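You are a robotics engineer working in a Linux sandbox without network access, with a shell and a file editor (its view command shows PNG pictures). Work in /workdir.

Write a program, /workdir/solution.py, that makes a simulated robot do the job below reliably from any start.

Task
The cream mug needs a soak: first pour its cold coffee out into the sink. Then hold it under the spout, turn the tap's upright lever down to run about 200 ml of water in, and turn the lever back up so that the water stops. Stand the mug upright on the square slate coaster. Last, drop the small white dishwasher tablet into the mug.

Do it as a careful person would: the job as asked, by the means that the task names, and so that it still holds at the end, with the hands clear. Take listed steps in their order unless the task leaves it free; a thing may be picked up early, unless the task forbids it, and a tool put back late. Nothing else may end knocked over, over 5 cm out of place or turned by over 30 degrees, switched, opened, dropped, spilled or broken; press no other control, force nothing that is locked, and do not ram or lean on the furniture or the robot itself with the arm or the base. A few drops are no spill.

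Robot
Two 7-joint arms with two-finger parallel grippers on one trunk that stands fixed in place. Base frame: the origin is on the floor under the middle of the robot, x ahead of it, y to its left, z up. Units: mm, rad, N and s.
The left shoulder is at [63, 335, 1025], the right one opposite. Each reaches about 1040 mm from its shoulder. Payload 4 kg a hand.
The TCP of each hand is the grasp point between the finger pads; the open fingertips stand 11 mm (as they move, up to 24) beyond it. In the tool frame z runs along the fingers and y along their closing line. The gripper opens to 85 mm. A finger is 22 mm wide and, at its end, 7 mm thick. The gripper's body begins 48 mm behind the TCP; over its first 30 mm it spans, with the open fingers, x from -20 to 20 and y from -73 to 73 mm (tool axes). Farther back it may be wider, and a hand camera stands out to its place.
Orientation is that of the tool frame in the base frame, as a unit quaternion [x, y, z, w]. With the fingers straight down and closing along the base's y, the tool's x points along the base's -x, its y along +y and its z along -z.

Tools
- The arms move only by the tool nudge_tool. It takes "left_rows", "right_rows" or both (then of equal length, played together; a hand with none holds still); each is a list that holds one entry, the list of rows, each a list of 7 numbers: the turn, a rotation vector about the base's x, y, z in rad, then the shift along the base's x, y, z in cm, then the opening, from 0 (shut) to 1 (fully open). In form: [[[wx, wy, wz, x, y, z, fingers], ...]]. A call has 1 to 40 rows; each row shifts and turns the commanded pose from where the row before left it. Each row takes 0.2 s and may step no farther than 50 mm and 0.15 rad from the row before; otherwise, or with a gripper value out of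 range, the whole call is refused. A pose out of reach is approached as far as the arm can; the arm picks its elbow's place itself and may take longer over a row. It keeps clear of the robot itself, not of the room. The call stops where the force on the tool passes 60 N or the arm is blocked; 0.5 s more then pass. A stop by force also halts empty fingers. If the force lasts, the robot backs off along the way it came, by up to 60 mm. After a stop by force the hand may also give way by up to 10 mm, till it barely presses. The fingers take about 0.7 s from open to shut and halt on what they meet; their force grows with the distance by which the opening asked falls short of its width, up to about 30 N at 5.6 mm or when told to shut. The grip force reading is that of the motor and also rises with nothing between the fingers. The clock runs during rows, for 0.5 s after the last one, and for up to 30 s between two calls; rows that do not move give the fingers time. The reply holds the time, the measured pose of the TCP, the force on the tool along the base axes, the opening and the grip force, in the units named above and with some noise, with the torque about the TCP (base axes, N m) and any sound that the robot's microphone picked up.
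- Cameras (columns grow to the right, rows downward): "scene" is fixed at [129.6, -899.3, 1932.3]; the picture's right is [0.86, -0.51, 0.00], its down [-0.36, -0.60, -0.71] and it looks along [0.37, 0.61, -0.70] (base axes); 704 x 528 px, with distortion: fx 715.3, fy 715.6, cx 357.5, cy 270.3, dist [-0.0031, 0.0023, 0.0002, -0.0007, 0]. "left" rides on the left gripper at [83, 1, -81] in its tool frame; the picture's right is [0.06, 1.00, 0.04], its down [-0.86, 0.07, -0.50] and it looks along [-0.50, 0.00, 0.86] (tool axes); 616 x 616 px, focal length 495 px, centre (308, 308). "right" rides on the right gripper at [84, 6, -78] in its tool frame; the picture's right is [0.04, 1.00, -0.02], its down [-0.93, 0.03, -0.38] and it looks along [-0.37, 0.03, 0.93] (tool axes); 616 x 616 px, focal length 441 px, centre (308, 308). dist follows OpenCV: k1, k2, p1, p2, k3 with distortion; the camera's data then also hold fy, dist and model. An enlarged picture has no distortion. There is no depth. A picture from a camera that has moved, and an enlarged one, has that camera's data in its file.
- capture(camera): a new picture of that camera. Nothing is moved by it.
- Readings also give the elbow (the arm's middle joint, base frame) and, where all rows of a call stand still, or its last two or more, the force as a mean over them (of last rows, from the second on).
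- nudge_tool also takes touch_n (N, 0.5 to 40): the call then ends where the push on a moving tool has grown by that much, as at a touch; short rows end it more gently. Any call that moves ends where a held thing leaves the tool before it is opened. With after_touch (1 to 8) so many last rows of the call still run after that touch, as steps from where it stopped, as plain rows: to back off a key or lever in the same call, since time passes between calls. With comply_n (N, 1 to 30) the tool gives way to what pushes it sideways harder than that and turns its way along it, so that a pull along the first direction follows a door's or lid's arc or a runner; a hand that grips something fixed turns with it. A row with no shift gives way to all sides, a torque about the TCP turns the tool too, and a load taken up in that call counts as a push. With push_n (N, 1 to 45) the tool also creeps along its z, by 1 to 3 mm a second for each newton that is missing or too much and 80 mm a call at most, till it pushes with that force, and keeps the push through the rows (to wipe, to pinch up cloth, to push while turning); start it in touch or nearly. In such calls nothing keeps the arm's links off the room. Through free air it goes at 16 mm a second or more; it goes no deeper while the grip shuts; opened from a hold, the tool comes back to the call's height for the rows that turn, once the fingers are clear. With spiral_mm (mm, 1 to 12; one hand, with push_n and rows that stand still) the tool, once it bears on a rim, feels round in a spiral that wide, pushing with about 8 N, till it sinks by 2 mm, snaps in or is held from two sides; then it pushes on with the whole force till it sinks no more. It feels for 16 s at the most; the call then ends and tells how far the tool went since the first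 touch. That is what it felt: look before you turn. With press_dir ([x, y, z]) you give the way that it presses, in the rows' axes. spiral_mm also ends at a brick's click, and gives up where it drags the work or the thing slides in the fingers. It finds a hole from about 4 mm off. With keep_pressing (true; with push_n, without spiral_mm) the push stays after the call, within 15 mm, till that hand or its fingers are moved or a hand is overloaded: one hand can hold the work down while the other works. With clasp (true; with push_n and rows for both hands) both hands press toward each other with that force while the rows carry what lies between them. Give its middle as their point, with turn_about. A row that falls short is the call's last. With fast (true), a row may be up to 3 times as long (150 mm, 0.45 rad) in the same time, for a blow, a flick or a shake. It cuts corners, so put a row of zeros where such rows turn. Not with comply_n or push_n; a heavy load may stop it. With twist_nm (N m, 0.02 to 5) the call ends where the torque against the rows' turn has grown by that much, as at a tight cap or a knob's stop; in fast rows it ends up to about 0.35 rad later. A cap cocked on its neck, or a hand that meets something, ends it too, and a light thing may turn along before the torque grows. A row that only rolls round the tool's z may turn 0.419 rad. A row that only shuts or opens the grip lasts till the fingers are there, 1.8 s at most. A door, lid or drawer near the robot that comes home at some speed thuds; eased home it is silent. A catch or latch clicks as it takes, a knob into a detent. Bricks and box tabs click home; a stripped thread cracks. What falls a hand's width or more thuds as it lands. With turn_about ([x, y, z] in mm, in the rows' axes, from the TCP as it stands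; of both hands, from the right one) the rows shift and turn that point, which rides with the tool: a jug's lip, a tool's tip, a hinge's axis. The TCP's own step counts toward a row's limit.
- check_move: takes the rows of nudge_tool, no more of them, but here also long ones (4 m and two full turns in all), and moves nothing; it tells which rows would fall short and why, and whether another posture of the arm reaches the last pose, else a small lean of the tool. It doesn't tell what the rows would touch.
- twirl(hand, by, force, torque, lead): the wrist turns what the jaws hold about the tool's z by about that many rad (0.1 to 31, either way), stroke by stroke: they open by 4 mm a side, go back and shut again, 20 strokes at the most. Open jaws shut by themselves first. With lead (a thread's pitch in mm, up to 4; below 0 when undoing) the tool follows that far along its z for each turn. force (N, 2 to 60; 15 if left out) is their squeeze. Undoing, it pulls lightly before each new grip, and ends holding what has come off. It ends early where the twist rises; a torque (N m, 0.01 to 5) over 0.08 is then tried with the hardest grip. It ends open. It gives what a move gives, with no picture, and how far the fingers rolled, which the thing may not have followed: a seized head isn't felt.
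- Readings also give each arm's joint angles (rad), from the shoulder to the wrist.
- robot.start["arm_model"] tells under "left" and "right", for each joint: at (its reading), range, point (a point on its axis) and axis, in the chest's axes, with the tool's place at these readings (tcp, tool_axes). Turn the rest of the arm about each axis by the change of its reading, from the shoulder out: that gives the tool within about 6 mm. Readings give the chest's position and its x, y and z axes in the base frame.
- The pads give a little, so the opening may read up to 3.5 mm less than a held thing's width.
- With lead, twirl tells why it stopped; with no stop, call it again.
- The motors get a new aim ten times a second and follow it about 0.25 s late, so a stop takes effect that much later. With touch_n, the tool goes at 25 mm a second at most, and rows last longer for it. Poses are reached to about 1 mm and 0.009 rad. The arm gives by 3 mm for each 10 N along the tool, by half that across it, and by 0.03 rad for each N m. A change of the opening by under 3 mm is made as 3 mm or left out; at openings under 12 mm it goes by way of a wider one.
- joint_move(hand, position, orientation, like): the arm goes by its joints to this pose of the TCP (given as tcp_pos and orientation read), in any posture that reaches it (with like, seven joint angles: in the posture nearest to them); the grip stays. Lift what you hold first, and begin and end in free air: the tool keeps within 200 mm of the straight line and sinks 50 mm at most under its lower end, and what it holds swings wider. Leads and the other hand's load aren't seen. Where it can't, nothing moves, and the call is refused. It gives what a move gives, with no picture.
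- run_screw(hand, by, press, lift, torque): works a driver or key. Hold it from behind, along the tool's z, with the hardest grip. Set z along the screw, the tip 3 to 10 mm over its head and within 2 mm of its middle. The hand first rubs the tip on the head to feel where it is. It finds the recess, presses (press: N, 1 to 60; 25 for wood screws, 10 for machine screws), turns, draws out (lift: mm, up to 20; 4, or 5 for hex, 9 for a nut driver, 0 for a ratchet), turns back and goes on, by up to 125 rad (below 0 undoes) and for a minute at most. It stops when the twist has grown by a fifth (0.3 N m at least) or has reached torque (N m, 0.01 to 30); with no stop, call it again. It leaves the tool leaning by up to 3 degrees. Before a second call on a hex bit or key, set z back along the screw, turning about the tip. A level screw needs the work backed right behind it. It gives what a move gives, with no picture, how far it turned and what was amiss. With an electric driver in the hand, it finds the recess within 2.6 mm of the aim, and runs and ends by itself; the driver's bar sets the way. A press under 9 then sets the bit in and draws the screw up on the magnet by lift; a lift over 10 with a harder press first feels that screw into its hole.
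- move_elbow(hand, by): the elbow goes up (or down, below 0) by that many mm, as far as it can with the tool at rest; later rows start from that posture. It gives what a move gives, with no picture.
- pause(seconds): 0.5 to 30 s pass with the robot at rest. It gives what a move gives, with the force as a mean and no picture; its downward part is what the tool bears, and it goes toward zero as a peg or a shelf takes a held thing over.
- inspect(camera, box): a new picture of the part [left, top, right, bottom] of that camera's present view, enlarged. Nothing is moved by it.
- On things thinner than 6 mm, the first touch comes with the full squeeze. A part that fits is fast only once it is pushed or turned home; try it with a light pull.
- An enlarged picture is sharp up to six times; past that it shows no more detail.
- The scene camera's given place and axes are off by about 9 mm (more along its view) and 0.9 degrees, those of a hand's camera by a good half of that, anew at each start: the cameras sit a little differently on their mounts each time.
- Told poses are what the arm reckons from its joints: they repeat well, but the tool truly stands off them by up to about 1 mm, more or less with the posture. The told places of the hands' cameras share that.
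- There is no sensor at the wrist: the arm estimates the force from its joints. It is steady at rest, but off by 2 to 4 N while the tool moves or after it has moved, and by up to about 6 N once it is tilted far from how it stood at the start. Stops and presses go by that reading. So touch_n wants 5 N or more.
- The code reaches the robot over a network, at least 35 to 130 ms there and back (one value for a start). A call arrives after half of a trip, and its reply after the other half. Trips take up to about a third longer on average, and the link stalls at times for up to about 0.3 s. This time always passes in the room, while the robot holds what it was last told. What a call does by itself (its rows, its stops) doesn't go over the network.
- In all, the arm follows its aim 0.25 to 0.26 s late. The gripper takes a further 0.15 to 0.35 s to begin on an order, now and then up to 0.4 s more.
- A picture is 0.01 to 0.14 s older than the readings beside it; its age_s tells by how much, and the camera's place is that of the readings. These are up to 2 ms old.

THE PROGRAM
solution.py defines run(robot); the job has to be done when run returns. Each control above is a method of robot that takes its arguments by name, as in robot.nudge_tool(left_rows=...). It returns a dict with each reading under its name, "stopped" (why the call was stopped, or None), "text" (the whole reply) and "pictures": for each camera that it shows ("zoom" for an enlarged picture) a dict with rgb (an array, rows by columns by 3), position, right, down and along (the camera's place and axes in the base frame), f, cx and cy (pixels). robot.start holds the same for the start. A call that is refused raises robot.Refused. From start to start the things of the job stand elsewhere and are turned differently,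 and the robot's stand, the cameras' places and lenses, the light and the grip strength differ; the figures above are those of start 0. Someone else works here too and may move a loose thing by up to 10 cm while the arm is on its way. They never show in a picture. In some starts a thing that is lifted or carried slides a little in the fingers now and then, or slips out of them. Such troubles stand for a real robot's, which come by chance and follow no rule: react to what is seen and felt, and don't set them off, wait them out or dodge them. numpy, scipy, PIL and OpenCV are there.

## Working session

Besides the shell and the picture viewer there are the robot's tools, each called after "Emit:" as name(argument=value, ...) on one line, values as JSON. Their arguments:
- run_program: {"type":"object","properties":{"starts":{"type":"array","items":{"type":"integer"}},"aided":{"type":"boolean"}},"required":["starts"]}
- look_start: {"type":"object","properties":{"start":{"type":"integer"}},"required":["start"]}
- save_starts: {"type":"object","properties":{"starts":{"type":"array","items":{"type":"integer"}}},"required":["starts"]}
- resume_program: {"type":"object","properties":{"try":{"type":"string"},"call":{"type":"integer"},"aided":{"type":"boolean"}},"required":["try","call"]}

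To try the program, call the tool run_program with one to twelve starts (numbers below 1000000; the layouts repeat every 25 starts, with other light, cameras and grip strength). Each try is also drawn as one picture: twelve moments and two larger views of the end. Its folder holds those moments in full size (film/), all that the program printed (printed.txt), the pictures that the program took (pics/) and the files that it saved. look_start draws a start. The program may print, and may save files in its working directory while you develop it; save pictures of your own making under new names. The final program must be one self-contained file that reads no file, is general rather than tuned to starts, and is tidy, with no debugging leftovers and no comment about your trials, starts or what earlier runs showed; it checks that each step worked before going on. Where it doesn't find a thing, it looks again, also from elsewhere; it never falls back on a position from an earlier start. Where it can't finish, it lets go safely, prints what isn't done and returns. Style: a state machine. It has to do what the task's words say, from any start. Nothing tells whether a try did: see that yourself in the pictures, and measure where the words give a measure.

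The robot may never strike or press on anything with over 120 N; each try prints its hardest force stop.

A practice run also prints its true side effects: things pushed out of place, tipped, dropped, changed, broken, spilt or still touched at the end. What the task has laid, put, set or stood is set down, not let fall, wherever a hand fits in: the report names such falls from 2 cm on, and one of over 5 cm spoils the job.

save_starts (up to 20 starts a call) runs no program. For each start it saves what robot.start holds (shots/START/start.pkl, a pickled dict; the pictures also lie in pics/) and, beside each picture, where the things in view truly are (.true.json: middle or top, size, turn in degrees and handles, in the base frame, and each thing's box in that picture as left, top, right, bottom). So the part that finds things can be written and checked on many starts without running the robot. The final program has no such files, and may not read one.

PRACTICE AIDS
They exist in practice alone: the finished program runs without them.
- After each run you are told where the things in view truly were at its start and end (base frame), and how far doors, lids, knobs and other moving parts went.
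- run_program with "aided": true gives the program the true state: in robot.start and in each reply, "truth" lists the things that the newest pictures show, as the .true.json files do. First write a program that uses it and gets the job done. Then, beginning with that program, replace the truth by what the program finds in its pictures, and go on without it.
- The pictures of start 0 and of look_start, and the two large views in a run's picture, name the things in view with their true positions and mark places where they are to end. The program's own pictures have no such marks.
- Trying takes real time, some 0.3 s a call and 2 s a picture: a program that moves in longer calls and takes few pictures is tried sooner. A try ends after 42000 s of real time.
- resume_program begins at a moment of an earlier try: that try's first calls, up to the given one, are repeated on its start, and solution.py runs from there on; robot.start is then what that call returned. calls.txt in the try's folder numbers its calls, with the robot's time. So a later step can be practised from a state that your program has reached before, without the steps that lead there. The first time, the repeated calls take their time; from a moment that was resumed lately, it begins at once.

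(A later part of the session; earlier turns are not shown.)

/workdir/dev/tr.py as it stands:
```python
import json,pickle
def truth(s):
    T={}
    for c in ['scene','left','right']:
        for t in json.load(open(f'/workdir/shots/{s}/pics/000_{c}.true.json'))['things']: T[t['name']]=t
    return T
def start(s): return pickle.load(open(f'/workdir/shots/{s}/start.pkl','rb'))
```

```bash
cd /workdir/dev && sed -n 310,530p p5_job.py
```

```text
    def withdraw(self, arm):
        """Draws the open hand back from between things."""
        near = moved(arm.pose, back=STAND_OFF)
        for pose in (near, moved(near, -40 * heading(arm.bearing(near))), moved(arm.pose, 40 * UP)):
            if arm.rehearse(arm.straight([pose], Arm.SMOOTH)[0]) is not None:
                return arm.go(pose, pace=(18.0, 0.1))

    # States

    def spot_sink(self):
        """The kitchen, roughly. If no camera shows it, the hands go up and aside for the next try."""
        for camera in ("scene", *HANDS):
            kitchen = find_sink(self.eyes.snap(camera))
            if kitchen:
                return kitchen
        for arm in self.arms.values():
            bearing = arm.side * (45 - 30 * (self.setbacks % 3)) * DEG
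            arm.unwind(make_pose(arm.shoulder + 380 * heading(bearing) + 240 * UP, bearing, 55 * DEG))
        raise Setback("the sink is not to be seen")

    def survey(self):
        self.kitchen = rough = self.spot_sink()
        # Until the worktop has been looked at, the arms keep above anything that may stand on it.
        self.clutter = [(rough.point((0, v, 225)), 280.0) for v in (-800, -520, 520, 800)]
        for arm in self.arms.values():
            arm.unwind(self.park_pose(arm))
            self.parked.add(arm.name)
        overview, pictures = self.eyes.snap("scene"), []
        for arm, (turn, opening) in itertools.product(self.arms.values(), ((40, 25.0), (5, FULL_OPENING))):
            azimuth = rough.yaw - arm.side * (turn + 12 * (self.setbacks % 3)) * DEG
            pictures.append(self.look_at(rough.point((10, 0, 0)), 560, 30 * DEG, azimuth, [arm.name], opening))
        kitchen = self.eyes.measure_kitchen(pictures, rough)
        if not kitchen:
            self.park(arm)
            raise Setback("the hand cameras don't confirm the sink")
        self.kitchen = kitchen
        self.eyes.align_scene(overview, rough, kitchen)
        pictures = self.scan(self.SEARCHES[0]) + [overview]
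        self.mug = find_mug(pictures, kitchen)
        self.clutter = find_clutter([p.without(mug_bodies(self.mug) if self.mug else []) for p in pictures], kitchen)
        self.surveyed = True
        self.tablet = self.see(find_tablet, pictures)
        self.coaster = self.see(find_coaster, pictures)
        return State.PICK_MUG

    def pick_mug(self):
        self.mug = self.grounded(self.mug or self.locate(find_mug, "mug"))
        self.coaster = self.coaster or self.locate(find_coaster, "coaster")
        self.plan = MugPlan(self.arms, self.mug, self.coaster, self.obstacles(without=[self.mug]))

        def options():
            for grip, turn, azimuth in self.plan.picks(self.contents):
                hand, pitch = self.plan.grips[grip]
                pose = mug_grip(self.mug, self.mug.foot, azimuth, pitch)
                near = moved(pose, back=STAND_OFF)
                yield (self.arms[hand], self.hover_pose(self.arms[hand], near), (near, pose, moved(pose, LIFT * UP)),
                       (self.arms[hand], grip, turn, azimuth, pitch))

        arm, grip, turn, azimuth, pitch = self.travel(options(), "to the mug")
        arm.open_to(FULL_OPENING)
        planned, hover = self.mug, arm.pose
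        for close in (False, True):
            self.mug = self.see_mug(arm.name)
            if not self.mug or norm((self.mug.foot - planned.foot)[:2]) > 14 \
                    or abs(wrap(self.mug.handle - planned.handle)) > 12 * DEG:
                print("          the mug is not as it was seen before")
                if close:
                    arm.go(hover)
                return State.PICK_MUG
            pose = mug_grip(self.mug, self.mug.foot, azimuth, pitch)
            arm.go(moved(pose, back=52 if close else STAND_OFF))
        if arm.feel(pose, 10):
            raise Setback("the hand met something on its way round the mug")
        width = arm.set_opening(0)
        if abs(width - 2 * self.mug.radius) > 5:
            arm.set_opening(FULL_OPENING)
            raise Setback(f"the fingers shut to {width:.0f} mm, which is not the mug's width")
        rim = (self.mug.rim - arm.tcp) @ arm.axes * (1, 0, 1)
        self.hold = Hold(arm, grip, turn, pitch, self.mug.handle - azimuth, rim, UP @ arm.axes)
        arm.load = mug_load(self.mug, self.contents, pitch, self.hold.handle)
        self.on_coaster = False
        self.watch_hold()
        lifted = moved(pose, LIFT * UP)
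        if arm.overload(lifted, arm.load.mass) > 0:
            arm.brace(self.kitchen.top + 110)
        seated = self.hold.rim
        arm.go(moved(pose, 14 * UP), pace=(5.0, 0.05))
        self.watch_hold()
        if norm(self.hold.rim - seated) < 6:
            arm.go(lifted, pace=Arm.SLOW)
            self.watch_hold()
        if norm(self.hold.rim - seated) > 6:
            print("          the mug slid in the fingers")
            self.lower_mug(self.mug.foot[2], self.mug.handle, 10)
            return State.PICK_MUG
        if arm.overload(lifted, arm.load.mass) > 0:
            arm.go(arm.drawn_in(lifted, arm.load.mass), pace=Arm.SLOW)
        return State.CARRY_MUG

    def has_mug(self):
        return self.hold.arm.grip == 0 and self.hold.arm.opening > 2 * self.mug.radius - 12

    def watch_hold(self):
        """Sees how the mug sits in the fingers now, and what is in it."""
        if not self.has_mug():
            raise Setback("the mug has left the fingers")
        arm, hold = self.hold.arm, self.hold
        picture = self.eyes.snap(arm.name)
        inside = look_inside(picture, self.mug.scale, arm.tcp + arm.axes @ hold.rim, arm.axes @ hold.axis, arm.axes[:, 1])
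        hold.rim, hold.axis = (inside.rim - arm.tcp) @ arm.axes, inside.axis @ arm.axes
        return inside

    def carry_mug(self):
        self.watch_hold()
        if self.hold.is_poor or not self.plan.can_act(self.contents, self.hold.grip, self.hold.turn):
            return State.SET_DOWN
        return State.POUR if self.contents is Contents.SLOPS else State.FILL

    def pour(self):
        hold, arm = self.hold, self.hold.arm
        ways = pours(arm, self.mug, hold.pitch, hold.handle, self.obstacles())
        pose, tipped = self.travel(((arm, way[1], (way[2], way[1]), way[1:]) for way in ways), "over the bowl")
        arm.go(tipped, pace=(10.0, 0.075))
        self.link.call("pause", seconds=2.5)
        arm.go(pose, pace=Arm.BRISK)
        inside = self.watch_hold()
        if inside.is_dark or (inside.volume or 0) > 50:
            raise Setback("the mug is not empty yet")
        self.contents, self.water = Contents.NOTHING, 0.0
        return State.CARRY_MUG

    def take_lever(self, arm, grips, alone):
        """Goes to the lever, sees just where it is, and grips it."""
        def options():
            for grip in grips:
                pulled = lever_pose(self.kitchen, grip, LEVER_ANGLE, LEVER_ANGLE)
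                near = moved(grip, back=STAND_OFF)
                pushed = lever_pose(self.kitchen, grip, LEVER_PUSH, 0.0)
                yield arm, self.hover_pose(arm, near), (near, grip, pulled, pushed), grip

        arm.open_to(LEVER_OPENING)
        grip = self.travel(options(), "to the lever", alone)
        pictures = [self.eyes.snap(arm.name)]
        viewpoint = moved(grip, back=STAND_OFF)
        arm.go(viewpoint)
        pictures.append(self.eyes.snap(arm.name))
        seen = find_lever(pictures, self.kitchen, 45 * DEG if self.tap_hand else 0.0)
        if not seen:
            raise Setback("the lever is not to be seen")
        shift, angle = seen
        grip = moved(lever_pose(self.kitchen, grip, angle, angle), shift)
        arm.go(moved(grip, back=36))
        if arm.feel(grip, 10):
            raise Setback("the hand met something on its way round the lever")
        self.lever = Lever(arm, replace(self.kitchen, origin=self.kitchen.origin + shift), viewpoint,
                           self.lever.upright_view if self.tap_hand else pictures[-1], self.lever.drag if self.lever else 0)
        self.lever.seize(angle)
        if not self.lever.is_held:
            arm.set_opening(LEVER_OPENING)
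            raise Setback("the fingers missed the lever")

    def leave_lever(self):
        """Lets the lever go and sees that it stands as it did at first."""
        lever, arm = self.lever, self.lever.arm
        arm.set_opening(LEVER_OPENING)
        lever.is_held, self.tap_hand = False, arm
        arm.go(lever.viewpoint, pace=(18.0, 0.1))
        turn = lever_turn(lever.upright_view, self.eyes.snap(arm.name), lever.kitchen)
        note('lever turn', round(turn / DEG, 1)) #DBG
        if turn > (1.0 + 0.3 * self.setbacks) * DEG:
            raise Setback("the lever is not quite upright")
        self.tap_hand = None

    def run_water(self, target, watched):
        """Opens the tap and shuts it as the mug gets to the target; a held mug is watched meanwhile."""
        lever, amount = self.lever, target - self.water
        before = lever.swept(self.link.clock) if lever.log else 0.0
        self.tap_hand, flows = lever.arm, [self.flow]
        lever.open(np.clip(amount / (5 * self.flow), 6 * DEG, 15 * DEG))
        for _ in range(40):
            began = self.link.clock
            seen = self.watch_hold().volume if watched else None
            swept = lever.swept(self.link.clock) - before
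            if seen is not None and max(seen - self.water, self.flow * swept) > 55:
                flows.append((seen - self.water) / swept)
                self.flow = np.clip(np.median(flows), 45, 250)
            lever.arm.send(np.zeros((1, 6)))
            left = amount / self.flow - (lever.swept(self.link.clock) - before) - lever.closing_sweep()
            wait = left / max(lever.angle, 2 * DEG)
            if wait < self.link.clock - began + 0.7:
                time.sleep(float(max(wait, 0)))
                break
        lever.shut()
        return lever.swept(self.link.clock) - before

    def judge_water(self, seen, added=0.0):
        """Takes in a reading of the mug, after about so much more has run."""
        before, self.water = self.water, self.water + added if seen is None else seen * (seen > 25)
        print(f"          the mug holds {self.water:.0f} ml")
        # In a brimful mug there is no waterline to see, so a reading that falls means too much as well.
        if self.water > WATER_MOST or self.water < before + added / 4 - 30:
            self.contents = Contents.SLOPS
        elif self.water >= WATER_LEAST:
            self.contents = Contents.WATER

    def fill(self):
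        hold, holder = self.hold, self.hold.arm
        holder.load = replace(holder.load, mass=Contents.WATER.value)
        setups = self.plan.setups[hold.grip]
        holds = list({tuple(pose): pose for _, pose, _ in setups}.values())
        pose = self.travel(((holder, hold.corrected(pose), (), pose) for pose in holds), "under the spout")
        self.judge_water(self.watch_hold().volume)
        if self.contents is not Contents.NOTHING:
            return State.CARRY_MUG
        self.take_lever(self.other(holder), [grip for _, p, grip in setups if np.array_equal(p, pose)], False)
        for _ in range(3):
            if self.contents is Contents.NOTHING:
                self.watch_hold()
                if norm(hold.corrected(pose)[:3] - holder.tcp) > 6 or abs(hold.pitch - holder.pose[4]) > 5 * DEG:
                    holder.follow(holder.straight([hold.corrected(pose)], Arm.SLOW))
                swept = self.run_water(WATER_ML, watched=True)
```

```bash
cd /workdir/dev && cat p2_arm.py
```

```text
# ------------------------------------------------------------------------------------ the arms

def hand_balls(opening):
    """Balls (x, y, z, radius) in the tool frame that cover the hand, but for its fingertips."""
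    half = opening / 2
    paired = [(0, half + 7, -12, 12), (0, half + 20, -36, 15), (0, 57, -66, 16), (0, 50, -86, 16),
              (0, 26, -78, 23), (62, 32, -150, 22)]
    single = [(0, 0, -70, 24), (0, 0, -120, 39), (0, 0, -155, 40), (0, 0, -190, 40), (0, 0, -228, 40),
              (0, 0, -266, 46), (-39, 0, -97, 18), (-39, 0, -111, 18), (83, 0, -97, 23), (55, 0, -112, 13),
              (62, 0, -150, 22)]
    return np.array(paired + [(x, -y, z, r) for x, y, z, r in paired] + single, float)


def placed(pose, balls):
    """Balls of the tool frame, taken to the base frame for any array of poses."""
    centres = from_tool(pose, balls[:, :3])
    return np.concatenate([centres, np.broadcast_to(balls[:, 3:], centres.shape[:-1] + (1,))], -1)


@dataclass
class Load:
    balls: np.ndarray   # in the tool frame
    mass: float         # kg, at the most


NO_LOAD = Load(np.zeros((0, 4)), 0.0)


class Link:
    """The connection to the robot; keeps the newest readings."""

    def __init__(self, robot):
        self.robot = robot
        self.readings = dict(robot.start)

    def call(self, control, **arguments):
        try:
            reply = getattr(self.robot, control)(**arguments)
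        except self.robot.Refused as refusal:
            raise Setback(f"{control} was refused: {refusal}") from refusal
        self.readings.update(reply)
        return reply

    @property
    def clock(self):
        return self.readings["time_s"]


class Arm:
    """One arm: its kinematics, the planning of its paths, and their execution."""
    UPPER, FORE, HAND = 420.8, 314.4, 309.5
    BORNE = (4.97, 2.99, 1.03)      # kg that weigh on the end of each of these links
    STRENGTH = 3340.0               # kg mm that the shoulder holds up without sagging
    BRISK, SMOOTH, SLOW = (42.0, 0.13), (24.0, 0.08), (10.0, 0.05)      # most shift and turn in a row

    def __init__(self, link, name):
        self.link, self.name = link, name
        self.side = 1 if name == "left" else -1
        model = link.readings["arm_model"][name]
        chest, axes = np.array(link.readings["chest position"]), np.array(link.readings["chest axes"])
        self.model_angles = np.array(model["at"])
        self.low, self.high = np.array(model["range"]).T
        self.joint_points = chest + np.array(model["point"]) @ axes
        self.joint_axes = unit(np.array(model["axis"]) @ axes)
        self.model_tcp = chest + np.array(model["tcp"]) @ axes
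        self.model_tool = (np.array(model["tool_axes"]) @ axes).T
        self.shoulder = np.append(self.joint_points[0, :2], self.joint_points[1, 2])
        self.attitude = np.array([azimuth_of(self.axes[:, 0] + self.axes[:, 2]), np.arcsin(-self.axes[2, 2]), 0.0])
        self.grip = 1.0
        self.load = NO_LOAD

    def reading(self, what):
        return np.array(self.link.readings[f"{self.name}_{what}"], float)

    @property
    def tcp(self):
        return self.reading("tcp_pos")

    @property
    def axes(self):
        return np.clip(Rotation.from_quat(self.reading("orientation")).as_matrix(), -1, 1)

    @property
    def pose(self):
        return np.append(self.tcp, self.attitude)

    @property
    def opening(self):
        return float(self.reading("opening"))

    def bearing(self, position):
        return azimuth_of(position[..., :3] - self.shoulder)

    # Kinematics

    def forward(self, angles):
        """TCP, tool axes, and each joint's point and axis."""
        turn, shift, points, axes = np.eye(3), np.zeros(3), [], []
        for point, axis, change in zip(self.joint_points, self.joint_axes, angles - self.model_angles):
            points.append(turn @ point + shift)
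            axes.append(turn @ axis)
            turn = turn @ rotation(axis * change)
            shift = points[-1] - turn @ point
        return turn @ self.model_tcp + shift, turn @ self.model_tool, np.array(points), np.array(axes)

    def inverse(self, angles, pose, rounds=12):
        """The least change of the joints that gives the pose, as the arm's controller makes it.

        Returns the angles, the elbow's place and the remaining error.
        """
        wanted = tool_axes(pose)
        for _ in range(rounds):
            tcp, tool, points, axes = self.forward(angles)
            error = np.append(pose[:3] - tcp, 300 * turn_between(tool, wanted))
            if norm(error) < 0.3:
                break
            jacobian = np.vstack([np.cross(axes, tcp - points).T, 300 * axes.T])
            step = jacobian.T @ np.linalg.solve(jacobian @ jacobian.T + 40 * np.eye(6), error)
            angles = np.clip(angles + step * min(1, 0.3 / np.abs(step).max()), self.low + 0.03, self.high - 0.03)
        return angles, points[3], norm(error)

    def high_elbow(self, poses):
        """The highest place of the elbow, and the wrist's place, for any array of poses."""
        wrist = poses[..., :3] - self.HAND * tool_axes(poses)[..., 2]
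        span = norm(wrist - self.shoulder)[..., None]
        along = (wrist - self.shoulder) / span
        out = np.clip((self.UPPER ** 2 - self.FORE ** 2 + span ** 2) / (2 * span), -self.UPPER, self.UPPER)
        rise = np.sqrt(self.UPPER ** 2 - out ** 2) * unit(UP - along * along[..., 2:])
        return self.shoulder + out * along + rise, wrist

    def moment(self, poses, elbows, mass):
        """What the shoulder joint has to hold up, in kg mm."""
        wrist = poses[..., :3] - self.HAND * tool_axes(poses)[..., 2]
        links = (elbows - self.shoulder, wrist - elbows, poses[..., :3] - wrist)
        arms = sum((borne + mass) * link[..., :2] for borne, link in zip(self.BORNE, links))
        return (arms * unit(links[0][..., :2])).sum(-1)

    def overload(self, poses, mass):
        return self.moment(poses, self.high_elbow(poses)[0], mass) - self.STRENGTH

    def drawn_in(self, pose, mass):
        """The pose, brought as far toward the shoulder as that needs to hold the mass with the elbow high."""
        poses = moved(np.tile(pose, (16, 1)), -8 * np.arange(16)[:, None] * heading(self.bearing(pose)))
        return poses[np.argmin(np.maximum(self.overload(poses, mass), 0))]

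    def easy_posture(self, pose):
        """Joint angles for the pose with the elbow high and the wrist unwound."""
        elbow, wrist = self.high_elbow(pose)
        bearing = self.bearing(wrist)
        leans = [np.arctan2(v @ heading(bearing), v[2])
                 for v in (elbow - self.shoulder, wrist - elbow, pose[:3] - wrist)]
        swing = bearing * np.sign(self.joint_axes[0, 2])
        seed = np.array([swing, leans[0], 0, leans[1] - leans[0], 0, wrap(leans[2] - leans[1]), 0])
        return self.inverse(seed, pose, 40)[0]

    def straight_wrist_pose(self, bearing, pitch, lean):
        """A pose with the hand in line with the forearm: there the wrist unwinds without tilting the hand."""
        pose = make_pose(self.shoulder + self.UPPER * (np.sin(lean) * heading(bearing) + np.cos(lean) * UP), bearing, pitch)
        return moved(pose, back=-self.FORE - self.HAND)

    def balls(self, poses, elbows, opening, load):
        """Balls that cover the arm, its hand and its load."""
        wrist = poses[..., :3] - self.HAND * tool_axes(poses)[..., 2]
        limbs = [(wrist + share * (elbows - wrist), radius)
                 for share, radius in ((0, 58), (0.2, 48), (0.4, 44), (0.6, 46), (0.8, 52), (1, 66))]
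        limbs += [(elbows + share * (self.shoulder - elbows), 56) for share in (0.2, 0.4, 0.6, 0.8)]
        limbs = np.stack([np.concatenate([c, np.full(c.shape[:-1] + (1,), r)], -1) for c, r in limbs], -2)
        return np.concatenate([placed(poses, np.vstack([hand_balls(opening), load.balls])), limbs], -2)

    def present_balls(self):
        return self.balls(self.pose, self.reading("elbow"), self.opening, self.load)

    def planned_balls(self, poses, opening=FULL_OPENING, load=NO_LOAD):
        return self.balls(poses, self.high_elbow(poses)[0], opening, load)

    def strain(self, poses, obstacles, opening=FULL_OPENING, load=NO_LOAD, braced=False):
        """A cost for each pose: 0 if easy, more near the arm's limits or obstacles, inf beyond them."""
        elbow, wrist = self.high_elbow(poses)
        offset = wrist - self.shoulder
        slack = self.UPPER + self.FORE - norm(offset)
        near = np.minimum(norm(offset) - 270, norm(offset[..., :2]) - 130)
        bend = np.arccos(np.clip((unit(wrist - elbow) * unit(poses[..., :3] - wrist)).sum(-1), -1, 1))
        twist = np.abs(wrap(poses[..., 3] - self.bearing(wrist)))
        able = ((slack > 1.5) & (near > 0) & (bend < 110 * DEG) & (twist < 150 * DEG)
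                & (np.abs(self.bearing(wrist)) < 125 * DEG) & (norm(wrist[..., :2]) > 220))
        overload = self.moment(poses, elbow, load.mass) - self.STRENGTH
        able &= overload < (260 if braced else 10)
        gap = np.full(slack.shape, -1.0)
        gap[able] = obstacles.gap(self.balls(poses[able], elbow[able], opening, load))
        cost = (0.5 * np.exp(-np.maximum(slack, 0) / 15) + 0.4 * np.exp(-np.maximum(near, 0) / 50)
                + np.exp(-np.maximum(gap, 0) / 12) + 0.4 * (bend / (110 * DEG)) ** 4 + 0.06 * twist ** 2
                + np.maximum(overload, 0) / 40)
        return np.where(gap > 3, cost, np.inf)

    # Paths: a path is a list of legs, a leg an array with the pose after each row

    def between(self, start, end, swing, shares):
        """Poses part way along the straight line, or with swing along a curve that circles the shoulder."""
        ends = np.array([start, end])
        ends[:, 3] = self.bearing(ends) + wrap(ends[:, 3] - self.bearing(ends))
        poses = ends[0] + shares[:, None] * (ends[1] - ends[0])
        if swing:
            radius = np.interp(shares, (0, 1), norm(ends[:, :2] - self.shoulder[:2]))
            bearing = np.interp(shares, (0, 1), self.bearing(ends))
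            poses[:, :2] = (self.shoulder + radius[:, None] * heading(bearing))[:, :2]
        return poses

    def leg(self, start, end, pace, swing=False):
        """The rows of one move, eased in and out."""
        probe = self.between(start, end, swing, np.linspace(0, 1, 11))
        axes = tool_axes(probe)
        rows = 10 * max(norm(np.diff(probe[:, :3], axis=0)).max() / pace[0],
                        norm(turn_between(axes[:-1], axes[1:])).max() / pace[1])
        count = int(np.ceil(rows)) + (2 if rows > 0.7 else 1)
        speed = np.minimum(np.minimum(np.arange(1, count + 1), np.arange(count, 0, -1)), 3)
        return self.between(start, end, swing, np.cumsum(speed) / speed.sum())

    def straight(self, poses, pace, start=None):
        poses = [self.pose if start is None else start, *poses]
        return [self.leg(a, b, pace) for a, b in zip(poses, poses[1:])]

    def rehearse(self, poses, reserve=0.0):
        """The elbow's place and the largest joint step for each of the poses, or None if the arm can't follow.

        The reserve is the angle that the rolling joints are to keep from their stops.
        """
        angles, course = self.reading("joint angles"), []
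        most = np.maximum(np.abs(angles) + 0.08, self.high[0] - reserve)
        for pose in poses:
            after, elbow, error = self.inverse(angles, pose)
            step, angles = np.abs(after - angles).max(), after
            if error > 2.5 or step > 0.7 or np.any(np.abs(angles) > most):
                return None
            course.append([*elbow, step])
        return np.array(course)

    def gaps(self, poses, obstacles, elbows):
        return obstacles.gap(self.balls(poses, elbows, max(self.opening, self.grip * FULL_OPENING), self.load))

    def is_clear(self, poses, obstacles, elbows=None, open_end=False):
        """For any array of paths: whether they keep off all things, as far as their ends allow."""
        high, wrist = self.high_elbow(poses)
        gap = self.gaps(poses, obstacles, high if elbows is None else elbows)
        way = np.cumsum(norm(np.diff(poses[..., :3], axis=-2, prepend=poses[..., :1, :3])), -1)
        wanted = np.minimum(28, gap[..., :1] + way / 10)
        if not open_end:
            wanted = np.minimum(wanted, gap[..., -1:] + (way[..., -1:] - way) / 10)
        overload = self.overload(poses, self.load.mass)
        return np.all((gap + 3 > wanted) & (norm(wrist - self.shoulder) < self.UPPER + self.FORE + 2)
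                      & (overload < 25 + np.maximum(overload[..., :1] - way, 0)), -1)

    def exits(self, pose, obstacles):
        """A spread of places in free air from which a straight line leads to the pose."""
        turn, rise, length = combinations(np.arange(0, 360, 40) * DEG, np.arange(5, 86, 20) * DEG, (70, 150, 250, 360))
        shifts = length[:, None] * (heading(pose[3] + np.pi + turn) * np.cos(rise)[:, None] + UP * np.sin(rise)[:, None])
        lines = pose + np.linspace(0, 1, 8)[:, None] ** 1.5 * np.pad(shifts, ((0, 0), (0, 3)))[:, None]
        ends = lines[self.is_clear(lines, obstacles, open_end=True), -1]
        ends = ends[np.isfinite(self.strain(ends, obstacles, load=self.load))]
        return np.vstack([pose, np.random.default_rng(0).permutation(ends)[:18]])

    def detours(self, goal, obstacles, pace, thorough):
        """Paths to try: straight, then up and over, or if thorough by way of any exits from both ends."""
        start = self.pose
        vias = []
        if thorough:
            pairs = sorted(itertools.product(self.exits(start, obstacles), self.exits(goal, obstacles)),
                           key=lambda pair: norm(np.diff([start, *pair, goal], axis=0)[:, :3]).sum())
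            vias = [(*pair, swing) for pair in pairs for swing in (False, True)]
            middles = np.array([self.between(*via, np.linspace(0, 1, 9)) for via in vias])
            vias = [via for via, clear in zip(vias, self.is_clear(middles, obstacles)) if clear]
            vias = vias[:10] + vias[10::len(vias) // 30 + 1]
        else:
            yield self.straight([goal], pace)
            for lift, tuck in ((0, 0), (0, 50), (50, 30), (0, 130), (110, 80), (60, 220), (190, 150), (190, 320)):
                height = max(start[2], goal[2]) + lift
                ends = [moved(p, UP * (height - p[2]) - tuck * heading(self.bearing(p))
                              * np.clip(norm(p[:2] - self.shoulder[:2]) / 400 - 1.1, 0, 1)) for p in (start, goal)]
                vias += [(*ends, False), (*ends, True)]
        for out, back, swing in vias:
            yield [self.leg(a, b, pace, round_about)
                   for a, b, round_about in ((start, out, False), (out, back, swing), (back, goal, False))
                   if norm(a - b) > 1e-3]

    def route(self, goal, obstacles, then=(), pace=BRISK, thorough=False, reserve=0.05):
        """A clear path to the goal, from which the arm can go straight on through `then`; or None."""
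        for path in self.detours(goal, obstacles, pace, thorough):
            poses = np.vstack([self.pose, *path])
            if not self.is_clear(poses, obstacles):
                continue
            onward = np.vstack([goal, *self.straight(then, self.BRISK, goal)])
            course = self.rehearse(np.vstack([poses, onward]), reserve)
            if course is None or not self.is_clear(poses, obstacles, course[:len(poses), :3]):
                continue
            limbs = self.balls(onward, course[len(poses):, :3], FULL_OPENING, self.load)[:, -10:]
            if obstacles.gap(limbs).min() > 3:
                return self.slowed(path, poses, course[:len(poses)], obstacles)
        return None

    def slowed(self, path, poses, course, obstacles):
        """The path with more rows where it passes near things or a joint turns fast: the arm strays less then."""
        steps = np.diff(poses, axis=0)
        steps[:, 3] = wrap(steps[:, 3])
        room = ndimage.minimum_filter1d(self.gaps(poses, obstacles, course[:, :3]), 3)[1:]
        spin = ndimage.maximum_filter1d(course[:, 3], 3)[1:]
        parts = np.ceil(np.maximum(norm(steps[:, :3]) / np.maximum(0.4 * room, 15), spin / 0.16)).clip(1).astype(int)
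        rows = [pose + np.outer(np.arange(1, n + 1) / n, step) for pose, step, n in zip(poses, steps, parts)]
        ends = np.cumsum([len(leg) for leg in path])
        return [np.vstack(rows[end - len(leg):end]) for leg, end in zip(path, ends)]

    # Execution

    def send(self, rows, **options):
        rows = [[*map(float, row), float(self.grip)] for row in rows]
        return self.link.call("nudge_tool", **{f"{self.name}_rows": [rows]}, **options)

    def follow(self, path, aim=None, **options):
        """Runs a path, from the measured pose or else from the given last aim. Returns why it stopped early."""
        calls = []
        for leg in path:
            for part in np.array_split(leg, -(-len(leg) // 36)):
                if calls and len(calls[-1]) + len(part) <= 36:
                    calls[-1] = np.vstack([calls[-1], part])
                else:
                    calls.append(part)
        for poses in calls:
            position, axes = (self.tcp, self.axes) if aim is None else (aim[:3], tool_axes(aim))
            axes = np.concatenate([axes[None], tool_axes(poses)])
            shifts = np.diff(np.vstack([position, poses[:, :3]]), axis=0)
            rows = np.hstack([turn_between(axes[:-1], axes[1:]), shifts / 10])
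            parts = int(max(norm(rows[0, :3]) / 0.145, norm(rows[0, 3:]) / 4.8)) + 1
            stopped = self.send([rows[0] / parts] * parts + list(rows[1:]), **options)["stopped"]
            off = norm(poses[:, :3] - self.tcp) + 200 * norm(turn_between(axes[1:], self.axes))
            self.attitude = poses[np.argmin(off) if stopped else -1, 3:].copy()
            if stopped:
                return stopped
            if aim is None and off[-1] > 20:
                return "the hand fell short of its aim"
            aim = None if aim is None else poses[-1]
        return None

    def run(self, path):
        stopped = self.follow(path)
        if stopped:
            raise Setback(f"the {self.name} arm stopped: {stopped}")

    def go(self, *poses, pace=SMOOTH):
        self.run(self.straight(poses, pace))

    def feel(self, pose, force):
        """Moves slowly toward the pose; returns why it ended early, as at a touch."""
        return self.follow(self.straight([pose], (4.0, 0.03)), touch_n=force)

    def set_opening(self, width):
        self.grip = float(np.clip(width / FULL_OPENING, 0, 1))
        self.send(np.zeros((1, 6)))
        return self.opening

    def open_to(self, width):
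        if abs(self.opening - width) > 4:
            self.set_opening(width)

    def raise_elbow(self, tolerance=50):
        sag = self.high_elbow(self.pose)[0][2] - self.reading("elbow")[2]
        if sag > tolerance:
            self.link.call("move_elbow", hand=self.name, by=float(sag))
        return sag > tolerance

    def brace(self, lowest):
        """Swings the elbow out sideways, which takes load off the shoulder at a long reach."""
        by = max(self.shoulder[2] + 10, lowest) - self.reading("elbow")[2]
        self.link.call("move_elbow", hand=self.name, by=float(by))

    def unwind(self, pose, most_tilt=np.pi):
        """Goes by the joints to a pose in free air, in its easy posture, unless that would tilt the hand too far."""
        angles, posture = self.reading("joint angles"), self.easy_posture(pose)
        level = min(self.forward(between)[1][2] @ self.axes[2] for between in np.linspace(angles, posture, 12))
        if level < np.cos(most_tilt) or (np.abs(posture - angles).max() < 0.6 and norm(pose[:3] - self.tcp) < 10):
            return
        reply = self.link.call("joint_move", hand=self.name, position=pose[:3].tolist(), like=posture.tolist(),
                               orientation=Rotation.from_matrix(tool_axes(pose)).as_quat().tolist())
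        if reply["stopped"]:
            raise Setback(f"the {self.name} arm stopped: {reply['stopped']}")
        self.attitude = pose[3:].copy()
```

```bash
cd /workdir/dev && cat p4_plan.py && cat mock.py
```

```text
# ------------------------------------------------------------------------------------ planning

STAND_OFF = 70.0        # from a grip back to the pose of the last look
LIFT = 38.0
LEVER_OPENING = 32.0
LEVER_ANGLE = 22 * DEG
LEVER_PUSH = -9 * DEG   # the aim that presses the lever home, since the arm gives


class Contents(Enum):
    """What is in the mug; the value is the most that the mug then weighs, in kg."""
    SLOPS = 0.63    # the coffee, or too much water
    NOTHING = 0.53
    WATER = 0.73


def rim_offset(azimuth, pitch):
    """From the TCP to the middle of the held mug's rim. Flat grips go deeper; steep ones would meet the rim."""
    depth = np.interp(pitch / DEG, (10, 20, 30), (42, 37, 28))
    return 3 * heading(azimuth) + np.multiply.outer(depth, UP)


def mug_grip(mug, foot, azimuth, pitch):
    """The pose that holds the mug by its body when its foot is at the given place."""
    return make_pose(foot + mug.rim - mug.foot - rim_offset(azimuth, pitch), azimuth, pitch)


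def mug_load(mug, contents, pitch, handle):
    """The held mug; handle is its azimuth from the hand's."""
    grip = mug_grip(mug, np.zeros(3), 0.0, pitch)
    ring = (mug.radius - 8) * heading(np.arange(8) * np.pi / 4)
    centres = np.vstack([ring + 8 * UP, ring + mug.rim - mug.foot - 8 * UP, mug.handle_points(handle)])
    return Load(np.column_stack([(centres - grip[:3]) @ tool_axes(grip), np.full(len(centres), 9.0)]), contents.value)


def lever_pose(kitchen, grip, aim, angle):
    """The grip on the lever carried round its pivot by `aim`, with the pads flat on a rod that leans by `angle`."""
    axis = -kitchen.axes[:, 1]
    spoke = kitchen.point(Kitchen.LEVER_GRIP) - kitchen.point(Kitchen.LEVER_PIVOT)
    rod = rotation(axis * angle)[:, 2] @ tool_axes(grip)
    return moved(grip, rotation(axis * aim) @ spoke - spoke, roll=np.arctan2(rod[..., 1], rod[..., 0]))


def best(costs, count):
    """The indices of the lowest finite costs, in order."""
    order = np.argsort(costs, axis=None, kind="stable")[:count]
    return [np.unravel_index(i, costs.shape) for i in order if np.isfinite(costs.flat[i])]


def lever_grips(arm, obstacles):
    """Poses that hold the lever, with their costs.

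    The lever can be stiffer than the pads' friction, so the hand comes in from the side
    as far as it can: then the pads' faces pull and push.
    """
    kitchen = obstacles.kitchen
    slant, pitch, lead = combinations(np.arange(22, 57, 3) * DEG, np.arange(0, 46, 5) * DEG, (6, 11))
    grips = make_pose(kitchen.point(Kitchen.LEVER_GRIP), kitchen.yaw + slant, pitch)
    grips = moved(grips, back=lead[:, None])
    with_stream = replace(obstacles, posts=obstacles.posts + [(kitchen.point(Kitchen.OUTLET), 12.0)])
    costs = (arm.strain(lever_pose(kitchen, grips, LEVER_PUSH, 0.0), obstacles, LEVER_OPENING)
             + arm.strain(lever_pose(kitchen, grips, LEVER_ANGLE, LEVER_ANGLE), with_stream, 12.0) / 2
             + arm.strain(moved(grips, back=STAND_OFF), obstacles, LEVER_OPENING) / 4
             + (np.maximum(45 * DEG - slant, 0) / (18 * DEG)) ** 2 + 0.4 * pitch + 0.03 * (lead - 6))
    keep = [i for i, in best(costs, 60)]
    return grips[keep], costs[keep]


def tap_setups(holder, turner, mug, pitch, obstacles, grips, grip_costs):
    """(cost, pose that holds the mug under the spout, the other hand's grip on the lever), best first."""
    kitchen = obstacles.kitchen
    outlet = kitchen.point(Kitchen.OUTLET)
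    turn, height, short = combinations(np.arange(-60, 61, 10) * DEG, (0, -25, -45), (0, 8, 15, 21))
    azimuth = holder.bearing(outlet) + turn
    feet = outlet + UP * (kitchen.top + height - outlet[2])[:, None] - short[:, None] * heading(azimuth)
    holds = mug_grip(mug, feet, azimuth, pitch)
    load = mug_load(mug, Contents.WATER, pitch, 0.0)
    hold_costs = holder.strain(holds, obstacles, load=load) + ((short - 4) / 18) ** 2 - height / 400
    keep = [i for i, in best(hold_costs, 40)]
    if not keep or not len(grips):
        return []
    holding = holder.planned_balls(holds[keep], load=load)[:, None]
    gap = np.min([ball_gap(holding, turner.planned_balls(poses, LEVER_OPENING)[None]) for poses in (
        grips, lever_pose(kitchen, grips, LEVER_ANGLE, LEVER_ANGLE), moved(grips, back=STAND_OFF))], 0)
    costs = np.where(gap > 15, hold_costs[keep, None] + grip_costs + 3 * np.exp(-np.maximum(gap, 0) / 20), np.inf)
    return [(costs[i, j], holds[keep[i]], grips[j]) for i, j in best(costs, 200)]


def pours(arm, mug, pitch, handle, obstacles):
    """(cost, pose with the mug upright over the bowl, pose with it tipped out), best first."""
    kitchen = obstacles.kitchen
    u, v, z, turn = combinations((-90, -50, -10), (-40, 10), (65, 85, 110), np.arange(-45, 46, 15) * DEG)
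    places = kitchen.point(np.column_stack([u, v, z]))
    upright = make_pose(places, arm.bearing(places) + turn, pitch)
    load = mug_load(mug, Contents.SLOPS, pitch, handle)
    # Rolling alone can't tip a mug that is held steeply, so the hand flattens as it rolls.
    flat = np.interp(pitch / DEG, (0, 15, 30, 45, 60, 75), (0, 15, 15, 8, -3, -16)) * DEG
    full = np.arccos(max((np.cos(114 * DEG) - np.sin(pitch) * np.sin(flat)) / (np.cos(pitch) * np.cos(flat)), -0.9))
    tipped = [make_pose(places, upright[:, 3], flat, roll) for roll in (full, -full)]
    costs = np.array([np.max([arm.strain(upright + share * (end - upright), obstacles, load=load)
                              for share in (0, 0.35, 0.7, 1)], 0) + z / 200 + np.abs(u + 40) / 400
                      + 0.2 * (end[:, 5] * np.sin(handle) < 0) for end in tipped])
    return [(costs[i, j], upright[j], tipped[i][j]) for i, j in best(costs, 40)]


class MugPlan:
    """The cheapest chain of grips that takes the mug over the bowl, under the spout and to the coaster.

    A grip is a hand, a pitch and the handle's direction in the hand. Where no one grip serves,
    the mug is stood on a free spot and taken anew. Only where the two hands can't reach spout
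    and lever at once does it stand in the bowl to be filled.
    """
    PITCHES = {10 * DEG: 0.25, 20 * DEG: 0.0, 30 * DEG: 0.05, 45 * DEG: 0.15, 60 * DEG: 0.15, 75 * DEG: 0.15,
               90 * DEG: 0.15}
    TURNS = np.arange(36) * 10 * DEG
    HERE, COASTER, BOWL, FIRST_FREE = range(4)
    PICK_COST, BOWL_COST = 1.5, 20.0

    def __init__(self, arms, mug, coaster, obstacles):
        self.arms, self.mug = arms, mug
        self.grips = list(itertools.product(HANDS, self.PITCHES))
        kitchen = obstacles.kitchen
        bowl = kitchen.point((Kitchen.OUTLET[0] + 5, 0, -Kitchen.BOWL_DEPTH))
        self.spots = np.array([mug.foot, coaster.top, bowl, *self.free_spots(mug, coaster, obstacles)])
        handles = self.spots[:, None, None] + mug.handle_points(self.TURNS)
        room = obstacles.gap(np.concatenate([handles, np.full(handles.shape[:-1] + (1,), 7.0)], -1))
        room = np.minimum(room, np.minimum(np.roll(room, 1, 1), np.roll(room, -1, 1)))
        # Tables run over grip, spot, the handle's azimuth there, and its direction in the hand.
        self.take = {contents: self.grip_costs(obstacles, contents) for contents in (Contents.SLOPS, Contents.WATER)}
        self.take[Contents.NOTHING] = self.take[Contents.SLOPS]
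        self.put = {contents: take + np.where(room > 6, 0, np.inf)[None, :, :, None]
                    for contents, take in self.take.items()}

        levers = {hand: lever_grips(arms[hand], obstacles) for hand in HANDS}
        self.levers, self.setups = levers, {}
        pour, fill = np.full((2, len(self.grips), 1), np.inf)
        for g, (hand, pitch) in enumerate(self.grips):
            if pitch < 35 * DEG:
                other = HANDS[1 - HANDS.index(hand)]
                self.setups[g] = tap_setups(arms[hand], arms[other], mug, pitch, obstacles, *levers[other])
                fill[g] = min((way[0] for way in self.setups[g]), default=np.inf)
            if pitch < 65 * DEG:
                pour[g] = min((way[0] for way in pours(arms[hand], mug, pitch, 0.0, obstacles)), default=np.inf)

        self.direct, self.held, self.standing = {}, {}, {}
        self.solve(Contents.WATER, np.full((len(self.grips), len(self.TURNS)), np.inf), {self.COASTER: 0.0})
        from_bowl = self.standing_costs(Contents.WATER, self.held[Contents.WATER])[self.BOWL]
        self.solve(Contents.NOTHING, fill + self.held[Contents.WATER], {self.BOWL: self.BOWL_COST + from_bowl})
        self.solve(Contents.SLOPS, pour + self.held[Contents.NOTHING], {})

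    @staticmethod
    def free_spots(mug, coaster, obstacles):
        u, v = combinations((-245, -185, -125, -65, -5), (-470, -400, -330, -270, 270, 340))
        spots = obstacles.kitchen.point(np.column_stack([u, v, 0 * u]))
        gaps = [norm(spots[:, :2] - top[:2]) - radius for top, radius in obstacles.posts + coaster.posts()]
        return spots[np.min(gaps, 0) > mug.radius + 30]

    def grip_costs(self, obstacles, contents):
        count = len(self.TURNS)
        hand_turn = (np.arange(count)[:, None] - np.arange(count)) % count
        tips = [(0, y, z, 10) for y in (-47, 47) for z in (-8, 4)]
        table = []
        for hand, pitch in self.grips:
            arm = self.arms[hand]
            poses = mug_grip(self.mug, self.spots[:, None], self.TURNS, pitch)
            reach = np.maximum(arm.strain(poses, obstacles, load=replace(NO_LOAD, mass=contents.value), braced=True),
                               arm.strain(moved(poses, LIFT / 2 * UP, back=STAND_OFF), obstacles))
            grip = mug_grip(self.mug, np.zeros(3), 0.0, pitch)
            hand_way = np.vstack([placed(moved(grip, back=back), np.vstack([hand_balls(FULL_OPENING), tips]))
                                  for back in (0, 20, 40)])
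            handles = self.mug.handle_points(self.TURNS)
            gap = ball_gap(np.concatenate([handles, np.full(handles.shape[:-1] + (1,), 7.0)], -1), hand_way)
            in_hand = np.where(gap > 5, 0.6 * np.exp(-np.maximum(gap, 0) / 8), np.inf)
            table.append(reach[:, hand_turn] + in_hand + self.PITCHES[pitch])
        return np.array(table) / 2

    def standing_costs(self, contents, held):
        return (self.take[contents] + held[:, None, None, :]).min((0, 3)) + self.PICK_COST

    def solve(self, contents, direct, ends):
        """Costs to go with these contents, from those of acting at once and of the spots that end the stage."""
        standing = np.full((len(self.spots), len(self.TURNS)), np.inf)
        for spot, cost in ends.items():
            standing[spot] = cost
        for _ in range(4):
            held = np.minimum(direct, (self.put[contents] + standing[None, :, :, None]).min((1, 2)))
            standing[self.FIRST_FREE:] = self.standing_costs(contents, held)[self.FIRST_FREE:]
        self.direct[contents], self.held[contents], self.standing[contents] = direct, held, standing

    def picks(self, contents):
        """(grip, handle's direction in the hand, hand's azimuth) for taking the mug where it is, best first."""
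        handle = int(np.argmin(np.abs(wrap(self.TURNS - self.mug.handle))))
        costs = self.take[contents][:, self.HERE, handle] + self.held[contents]
        return [(g, turn, self.TURNS[handle] - self.TURNS[turn]) for g, turn in best(costs, 12)]

    def can_act(self, contents, grip, turn):
        """Whether to pour or fill with this grip, rather than change it."""
        direct = self.direct[contents][grip, turn]
        return np.isfinite(direct) and direct <= self.held[contents][grip, turn] + 0.5

    def puts(self, contents, grip, turn, leeway):
        """(spot, hand's azimuth) for standing the held mug down: the best way, and those that cost little more."""
        costs = self.put[contents][grip, :, :, turn] + self.standing[contents]
        costs[costs > costs.min() + leeway] = np.inf
        return [(spot, self.TURNS[handle] - self.TURNS[turn]) for spot, handle in best(costs, 25)]

    def refuges(self, grip, turn):
        """The same for any free spot, whatever is to follow."""
        costs = self.put[Contents.WATER][grip, self.FIRST_FREE:, :, turn]
        return [(spot + self.FIRST_FREE, self.TURNS[handle] - self.TURNS[turn]) for spot, handle in best(costs, 25)]


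def tablet_grips(tablet):
    """Poses that pinch the tablet with the fingertips just off the worktop, and the widths that they meet."""
    quarter, pitch = combinations(range(4), np.array([90, 75, 60, 45, 32]) * DEG)
    azimuth = tablet.yaw + quarter * np.pi / 2
    lowest = 23.5 * np.sin(pitch) + 10 * np.cos(pitch)
    ahead = 13 * np.cos(pitch) - 4 * np.sin(2 * pitch)
    places = tablet.top + UP * (lowest + 3.5 - tablet.size[2])[:, None] - ahead[:, None] * heading(azimuth)
    return make_pose(places, azimuth, pitch), np.where(quarter % 2, tablet.size[0], tablet.size[1])


def views(arm, camera, target, distance, pitch, obstacles, azimuth=None):
    """(cost, pose) from which the hand's camera looks at the target about as asked, best first."""
    turn, tilt, stretch = combinations(np.arange(-75, 76, 15) * DEG, np.arange(10, 71, 10) * DEG, (0.85, 1, 1.2, 1.5))
    poses = make_pose(np.zeros((len(turn), 3)), arm.bearing(target) + turn, tilt)
    sight = camera.position + (distance * stretch)[:, None] * camera.axes[:, 2]
    poses[:, :3] = target - (tool_axes(poses) @ sight[..., None])[..., 0]
    costs = arm.strain(poses, obstacles) + 2 * (tilt - pitch) ** 2 + 4 * np.log(stretch) ** 2
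    costs += 0 if azimuth is None else 0.6 * wrap(poses[:, 3] - azimuth) ** 2
    roomy = (obstacles.gap(arm.planned_balls(poses)) > 45) & (poses[:, 2] > obstacles.kitchen.top + 150)
    return [(costs[i], poses[i]) for i, in best(np.where(roomy, costs, np.inf), 10)]


"""Kinematic stand-in for the robot, to test the planner on many layouts."""
import sys,io,contextlib,time as _t,copy
src=''.join(open(f'/workdir/dev/{p}.py').read() for p in ['p1_base','p2_arm','p3_stub','p4_plan','p5_job','p6_stub','p7_debug'])
open('/tmp/mocksrc.py','w').write(src); exec(compile(src,'/tmp/mocksrc.py','exec'))
from tr import truth,start
time.sleep=lambda s:TRUE["robot"].rep(s)
class Mock:
    MOCK=1
    class Refused(Exception): pass
    def __init__(s,st,T):
        s.T=T; s.t=0; TRUE.clear(); TRUE.update(T); s.k=true_kitchen()
        T['tap lever']={'name':'tap lever','now':0,'handles':[s.k.point(Kitchen.LEVER_GRIP)]}
        s.start=dict(st,truth=list(T.values())); L=Link(s); s.A={h:Arm(L,h) for h in HANDS}
        s.q={h:np.array(st[h+'_joint angles']) for h in HANDS}; s.w={h:85. for h in HANDS}; s.held={h:None for h in HANDS}; s.water=0; s.mingap=99; s.short=0; s.picks=0; s.lv=None; s.jm=0; s.br=0; s.M=0
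    def rep(s,dt):
        s.t+=dt; s.water+=dt*1.7*s.T['tap lever']['now']; d={'stopped':None,'time_s':round(s.t,1),'truth':list(s.T.values())}
        for h in HANDS:
            t,R,P,_=s.A[h].forward(s.q[h]); F=[0,0,-s.water/102]
            d.update({h+'_tcp_pos':t,h+'_orientation':Rotation.from_matrix(R).as_quat(),h+'_joint angles':s.q[h],h+'_elbow':P[3],h+'_opening':s.w[h],h+'_wrist_force':F,h+'_mean force':F})
        return d
    def pose(s,t,R):
        az=azimuth_of(R[:,2]) if abs(R[2,2])<0.9999 else 0.; p=make_pose(t,az,np.arcsin(np.clip(-R[2,2],-1,1))); x=R[:,0]@tool_axes(p); p[5]=np.arctan2(x[1],x[0]); return p
    def capture(s,camera): return dict(s.rep(0.1),pictures={})
    def pause(s,seconds): return s.rep(seconds+0.5)
    def move_elbow(s,hand,by):
        a=s.A[hand]; t,R,P,A=a.forward(s.q[hand]); p=s.pose(t,R); z0=P[3][2]; s.br+=by<0
        for i in range(60):
            t,R,P,A=a.forward(s.q[hand]); n=np.linalg.svd(np.vstack([np.cross(A,t-P).T,300*A.T]))[2][-1]
            c=[a.inverse(s.q[hand]+0.05*g*n,p) for g in(1,-1)]; c=max(c,key=lambda c:c[1][2]*by)
            if (c[1][2]-P[3][2])*np.sign(by)<=0.05 or c[2]>1 or abs(P[3][2]-z0)>abs(by): break
            s.q[hand]=c[0]
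        return s.rep(2)
    def joint_move(s,hand,position,orientation,like):
        s.jm+=1
        s.q[hand],_,e=s.A[hand].inverse(np.array(like),s.pose(np.array(position),Rotation.from_quat(orientation).as_matrix())); assert e<2; return s.rep(8)
    def nudge_tool(s,left_rows=None,right_rows=None,**k):
        h='left' if left_rows else 'right'; rows=np.array((left_rows or right_rows)[0]); a=s.A[h]
        assert len(rows)<=40 and norm(rows[:,:3]).max()<=0.15 and norm(rows[:,3:6]).max()<=5,(len(rows),norm(rows[:,:3]).max(),norm(rows[:,3:6]).max())
        t,R,_,_=a.forward(s.q[h]); o=HANDS[1-HANDS.index(h)]; to,Ro,Po,_=s.A[o].forward(s.q[o]); ob=Obstacles(s.k,likely_clutter(s.k)[:1],s.A[o].balls(s.pose(to,Ro),Po[3],s.w[o],a.load))
        for r in rows:
            t=t+10*r[3:6]; R=rotation(r[:3])@R; p=s.pose(t,R); s.q[h],el,e=a.inverse(s.q[h],p); s.short=max(s.short,e)
            s.M=max(s.M,a.moment(p,el,a.load.mass)); g=ob.gap(a.balls(p,el,s.w[h],a.load))
            if g<min(s.mingap,0): print('            GAP',g)
            s.mingap=min(s.mingap,g); H=s.held[h]
            if r[6]*85>s.w[h]: s.held[h]=None; s.w[h]=r[6]*85
            elif H=='lever':
                d=(t-s.lv)@s.k.axes; s.T['tap lever']['now']=max(0,np.arctan2(-d[0],d[2]+85)/DEG)
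            elif H:
                m=s.T[H[0]]; c=t+R@H[1]; m['centre']=c; m['yaw']=azimuth_of(R@H[2])/DEG; m['foot_top_z']=[round(c[2]-m['size'][2]/2),round(c[2]+m['size'][2]/2)]
                if H[0]=='mug' and abs(p[5])>1.5 and p[4]<1.2: s.water=0
                l=s.k.local(c); floor=s.k.top-(170*s.k.scale if abs(l[0])<185 and abs(l[1])<168 else 0)
                if 'touch_n' in k and m['foot_top_z'][0]<=floor: return dict(s.rep(0.5),stopped='touch')
            elif r[6]*85<s.w[h]:
                s.w[h]=r[6]*85
                for n,rad in(('dishwasher tablet',30),('mug',45)):
                    m=s.T[n]
                    if r[6]==0 and norm(np.array(m['centre'])-t)<rad:
                        s.held[h]=(n,(m['centre']-t)@R,heading(m['yaw']*DEG)@R); s.picks+=1
                        s.w[h]=m['size'][1] if n=='mug' or abs(s.held[h][2][1])<0.5 else m['size'][0]
                if r[6]==0 and norm(t-s.k.point(Kitchen.LEVER_GRIP))<20: s.held[h]='lever'; s.w[h]=11.; s.lv=t
            s.rep(0.2)
        return s.rep(0.5)
def layout(n):
    st=start(n%25); T=copy.deepcopy(truth(n%25))
    if n<25: return st,T
    rng=np.random.default_rng(n); TRUE.update(T); k=true_kitchen()
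    rob=k.local(np.zeros(3))*k.scale+rng.uniform(-1,1,3)*[12,40,0]; yaw=k.yaw+rng.uniform(-4,4)*DEG
    o=-rotation(UP*yaw)@rob; T['sink bowl']['centre']=[o[0],o[1],0]; T['sink bowl']['yaw']=yaw/DEG-90; k=true_kitchen(); P=[]
    for name,lo,hi,far in(('mug',(-270,-600),(30,-260),950),('slate coaster',(-150,-520),(235,-280),980),('dishwasher tablet',(-295,-700),(95,-250),900)):
        while 1:
            p=k.point([*rng.uniform(lo,hi),0])
            if all(norm(p-q)>115 for q in P) and all(norm(p[:2]-t[:2])>r+40 for t,r in likely_clutter(k)) and min(norm(p[:2]-[60,y]) for y in(330,-330))<far: break
        P.append(p); T[name]['centre'][:2]=p[:2]; T[name]['yaw']=rng.uniform(-180,180)
    return st,T
if __name__=='__main__':
    ns=eval(sys.argv[1])
    import signal
    def _alarm(*a): signal.alarm(1); raise TimeoutError()
    signal.signal(signal.SIGALRM,_alarm)
    for n in ns:
        st,T=layout(n); m=Mock(st,T); buf=io.StringIO(); t0=_t.time(); signal.alarm(50)
        if len(ns)==1: print({n:m.k.local(np.array(T[n]['centre'])).round() for n in ('mug','slate coaster','dishwasher tablet')},T['mug']['yaw']-m.k.yaw/DEG, m.k.local(np.zeros(3)),m.k.yaw/DEG)
        try:
            with contextlib.redirect_stdout(buf): run(m)
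        except Exception as e:
            if len(ns)==1: raise
            print(n,'EXC',repr(e)[:100]); continue
        finally:
            signal.alarm(0)
            if len(ns)==1: print(buf.getvalue())
        o=buf.getvalue().split('\n'); why=[o[i-1].strip() for i,l in enumerate(o) if 'RECOVER' in l]
        lv=[l.split('lever: ')[1].split(' #')[0]+l.split(']')[1].split('err')[0] for l in o if 'to the lever:' in l][:1]
        print(n,f'yaw {m.k.yaw/DEG:.0f} t {m.t:.0f} cpu {_t.time()-t0:.0f} picks {m.picks} jm {m.jm} br {m.br} M {m.M:.0f} gap {m.mingap:.0f} short {m.short:.0f} water {m.water:.0f}',*lv,'STAND' if any('FILL_ST' in l for l in o) else '',o[-2][:60],why[:2],flush=True)
```

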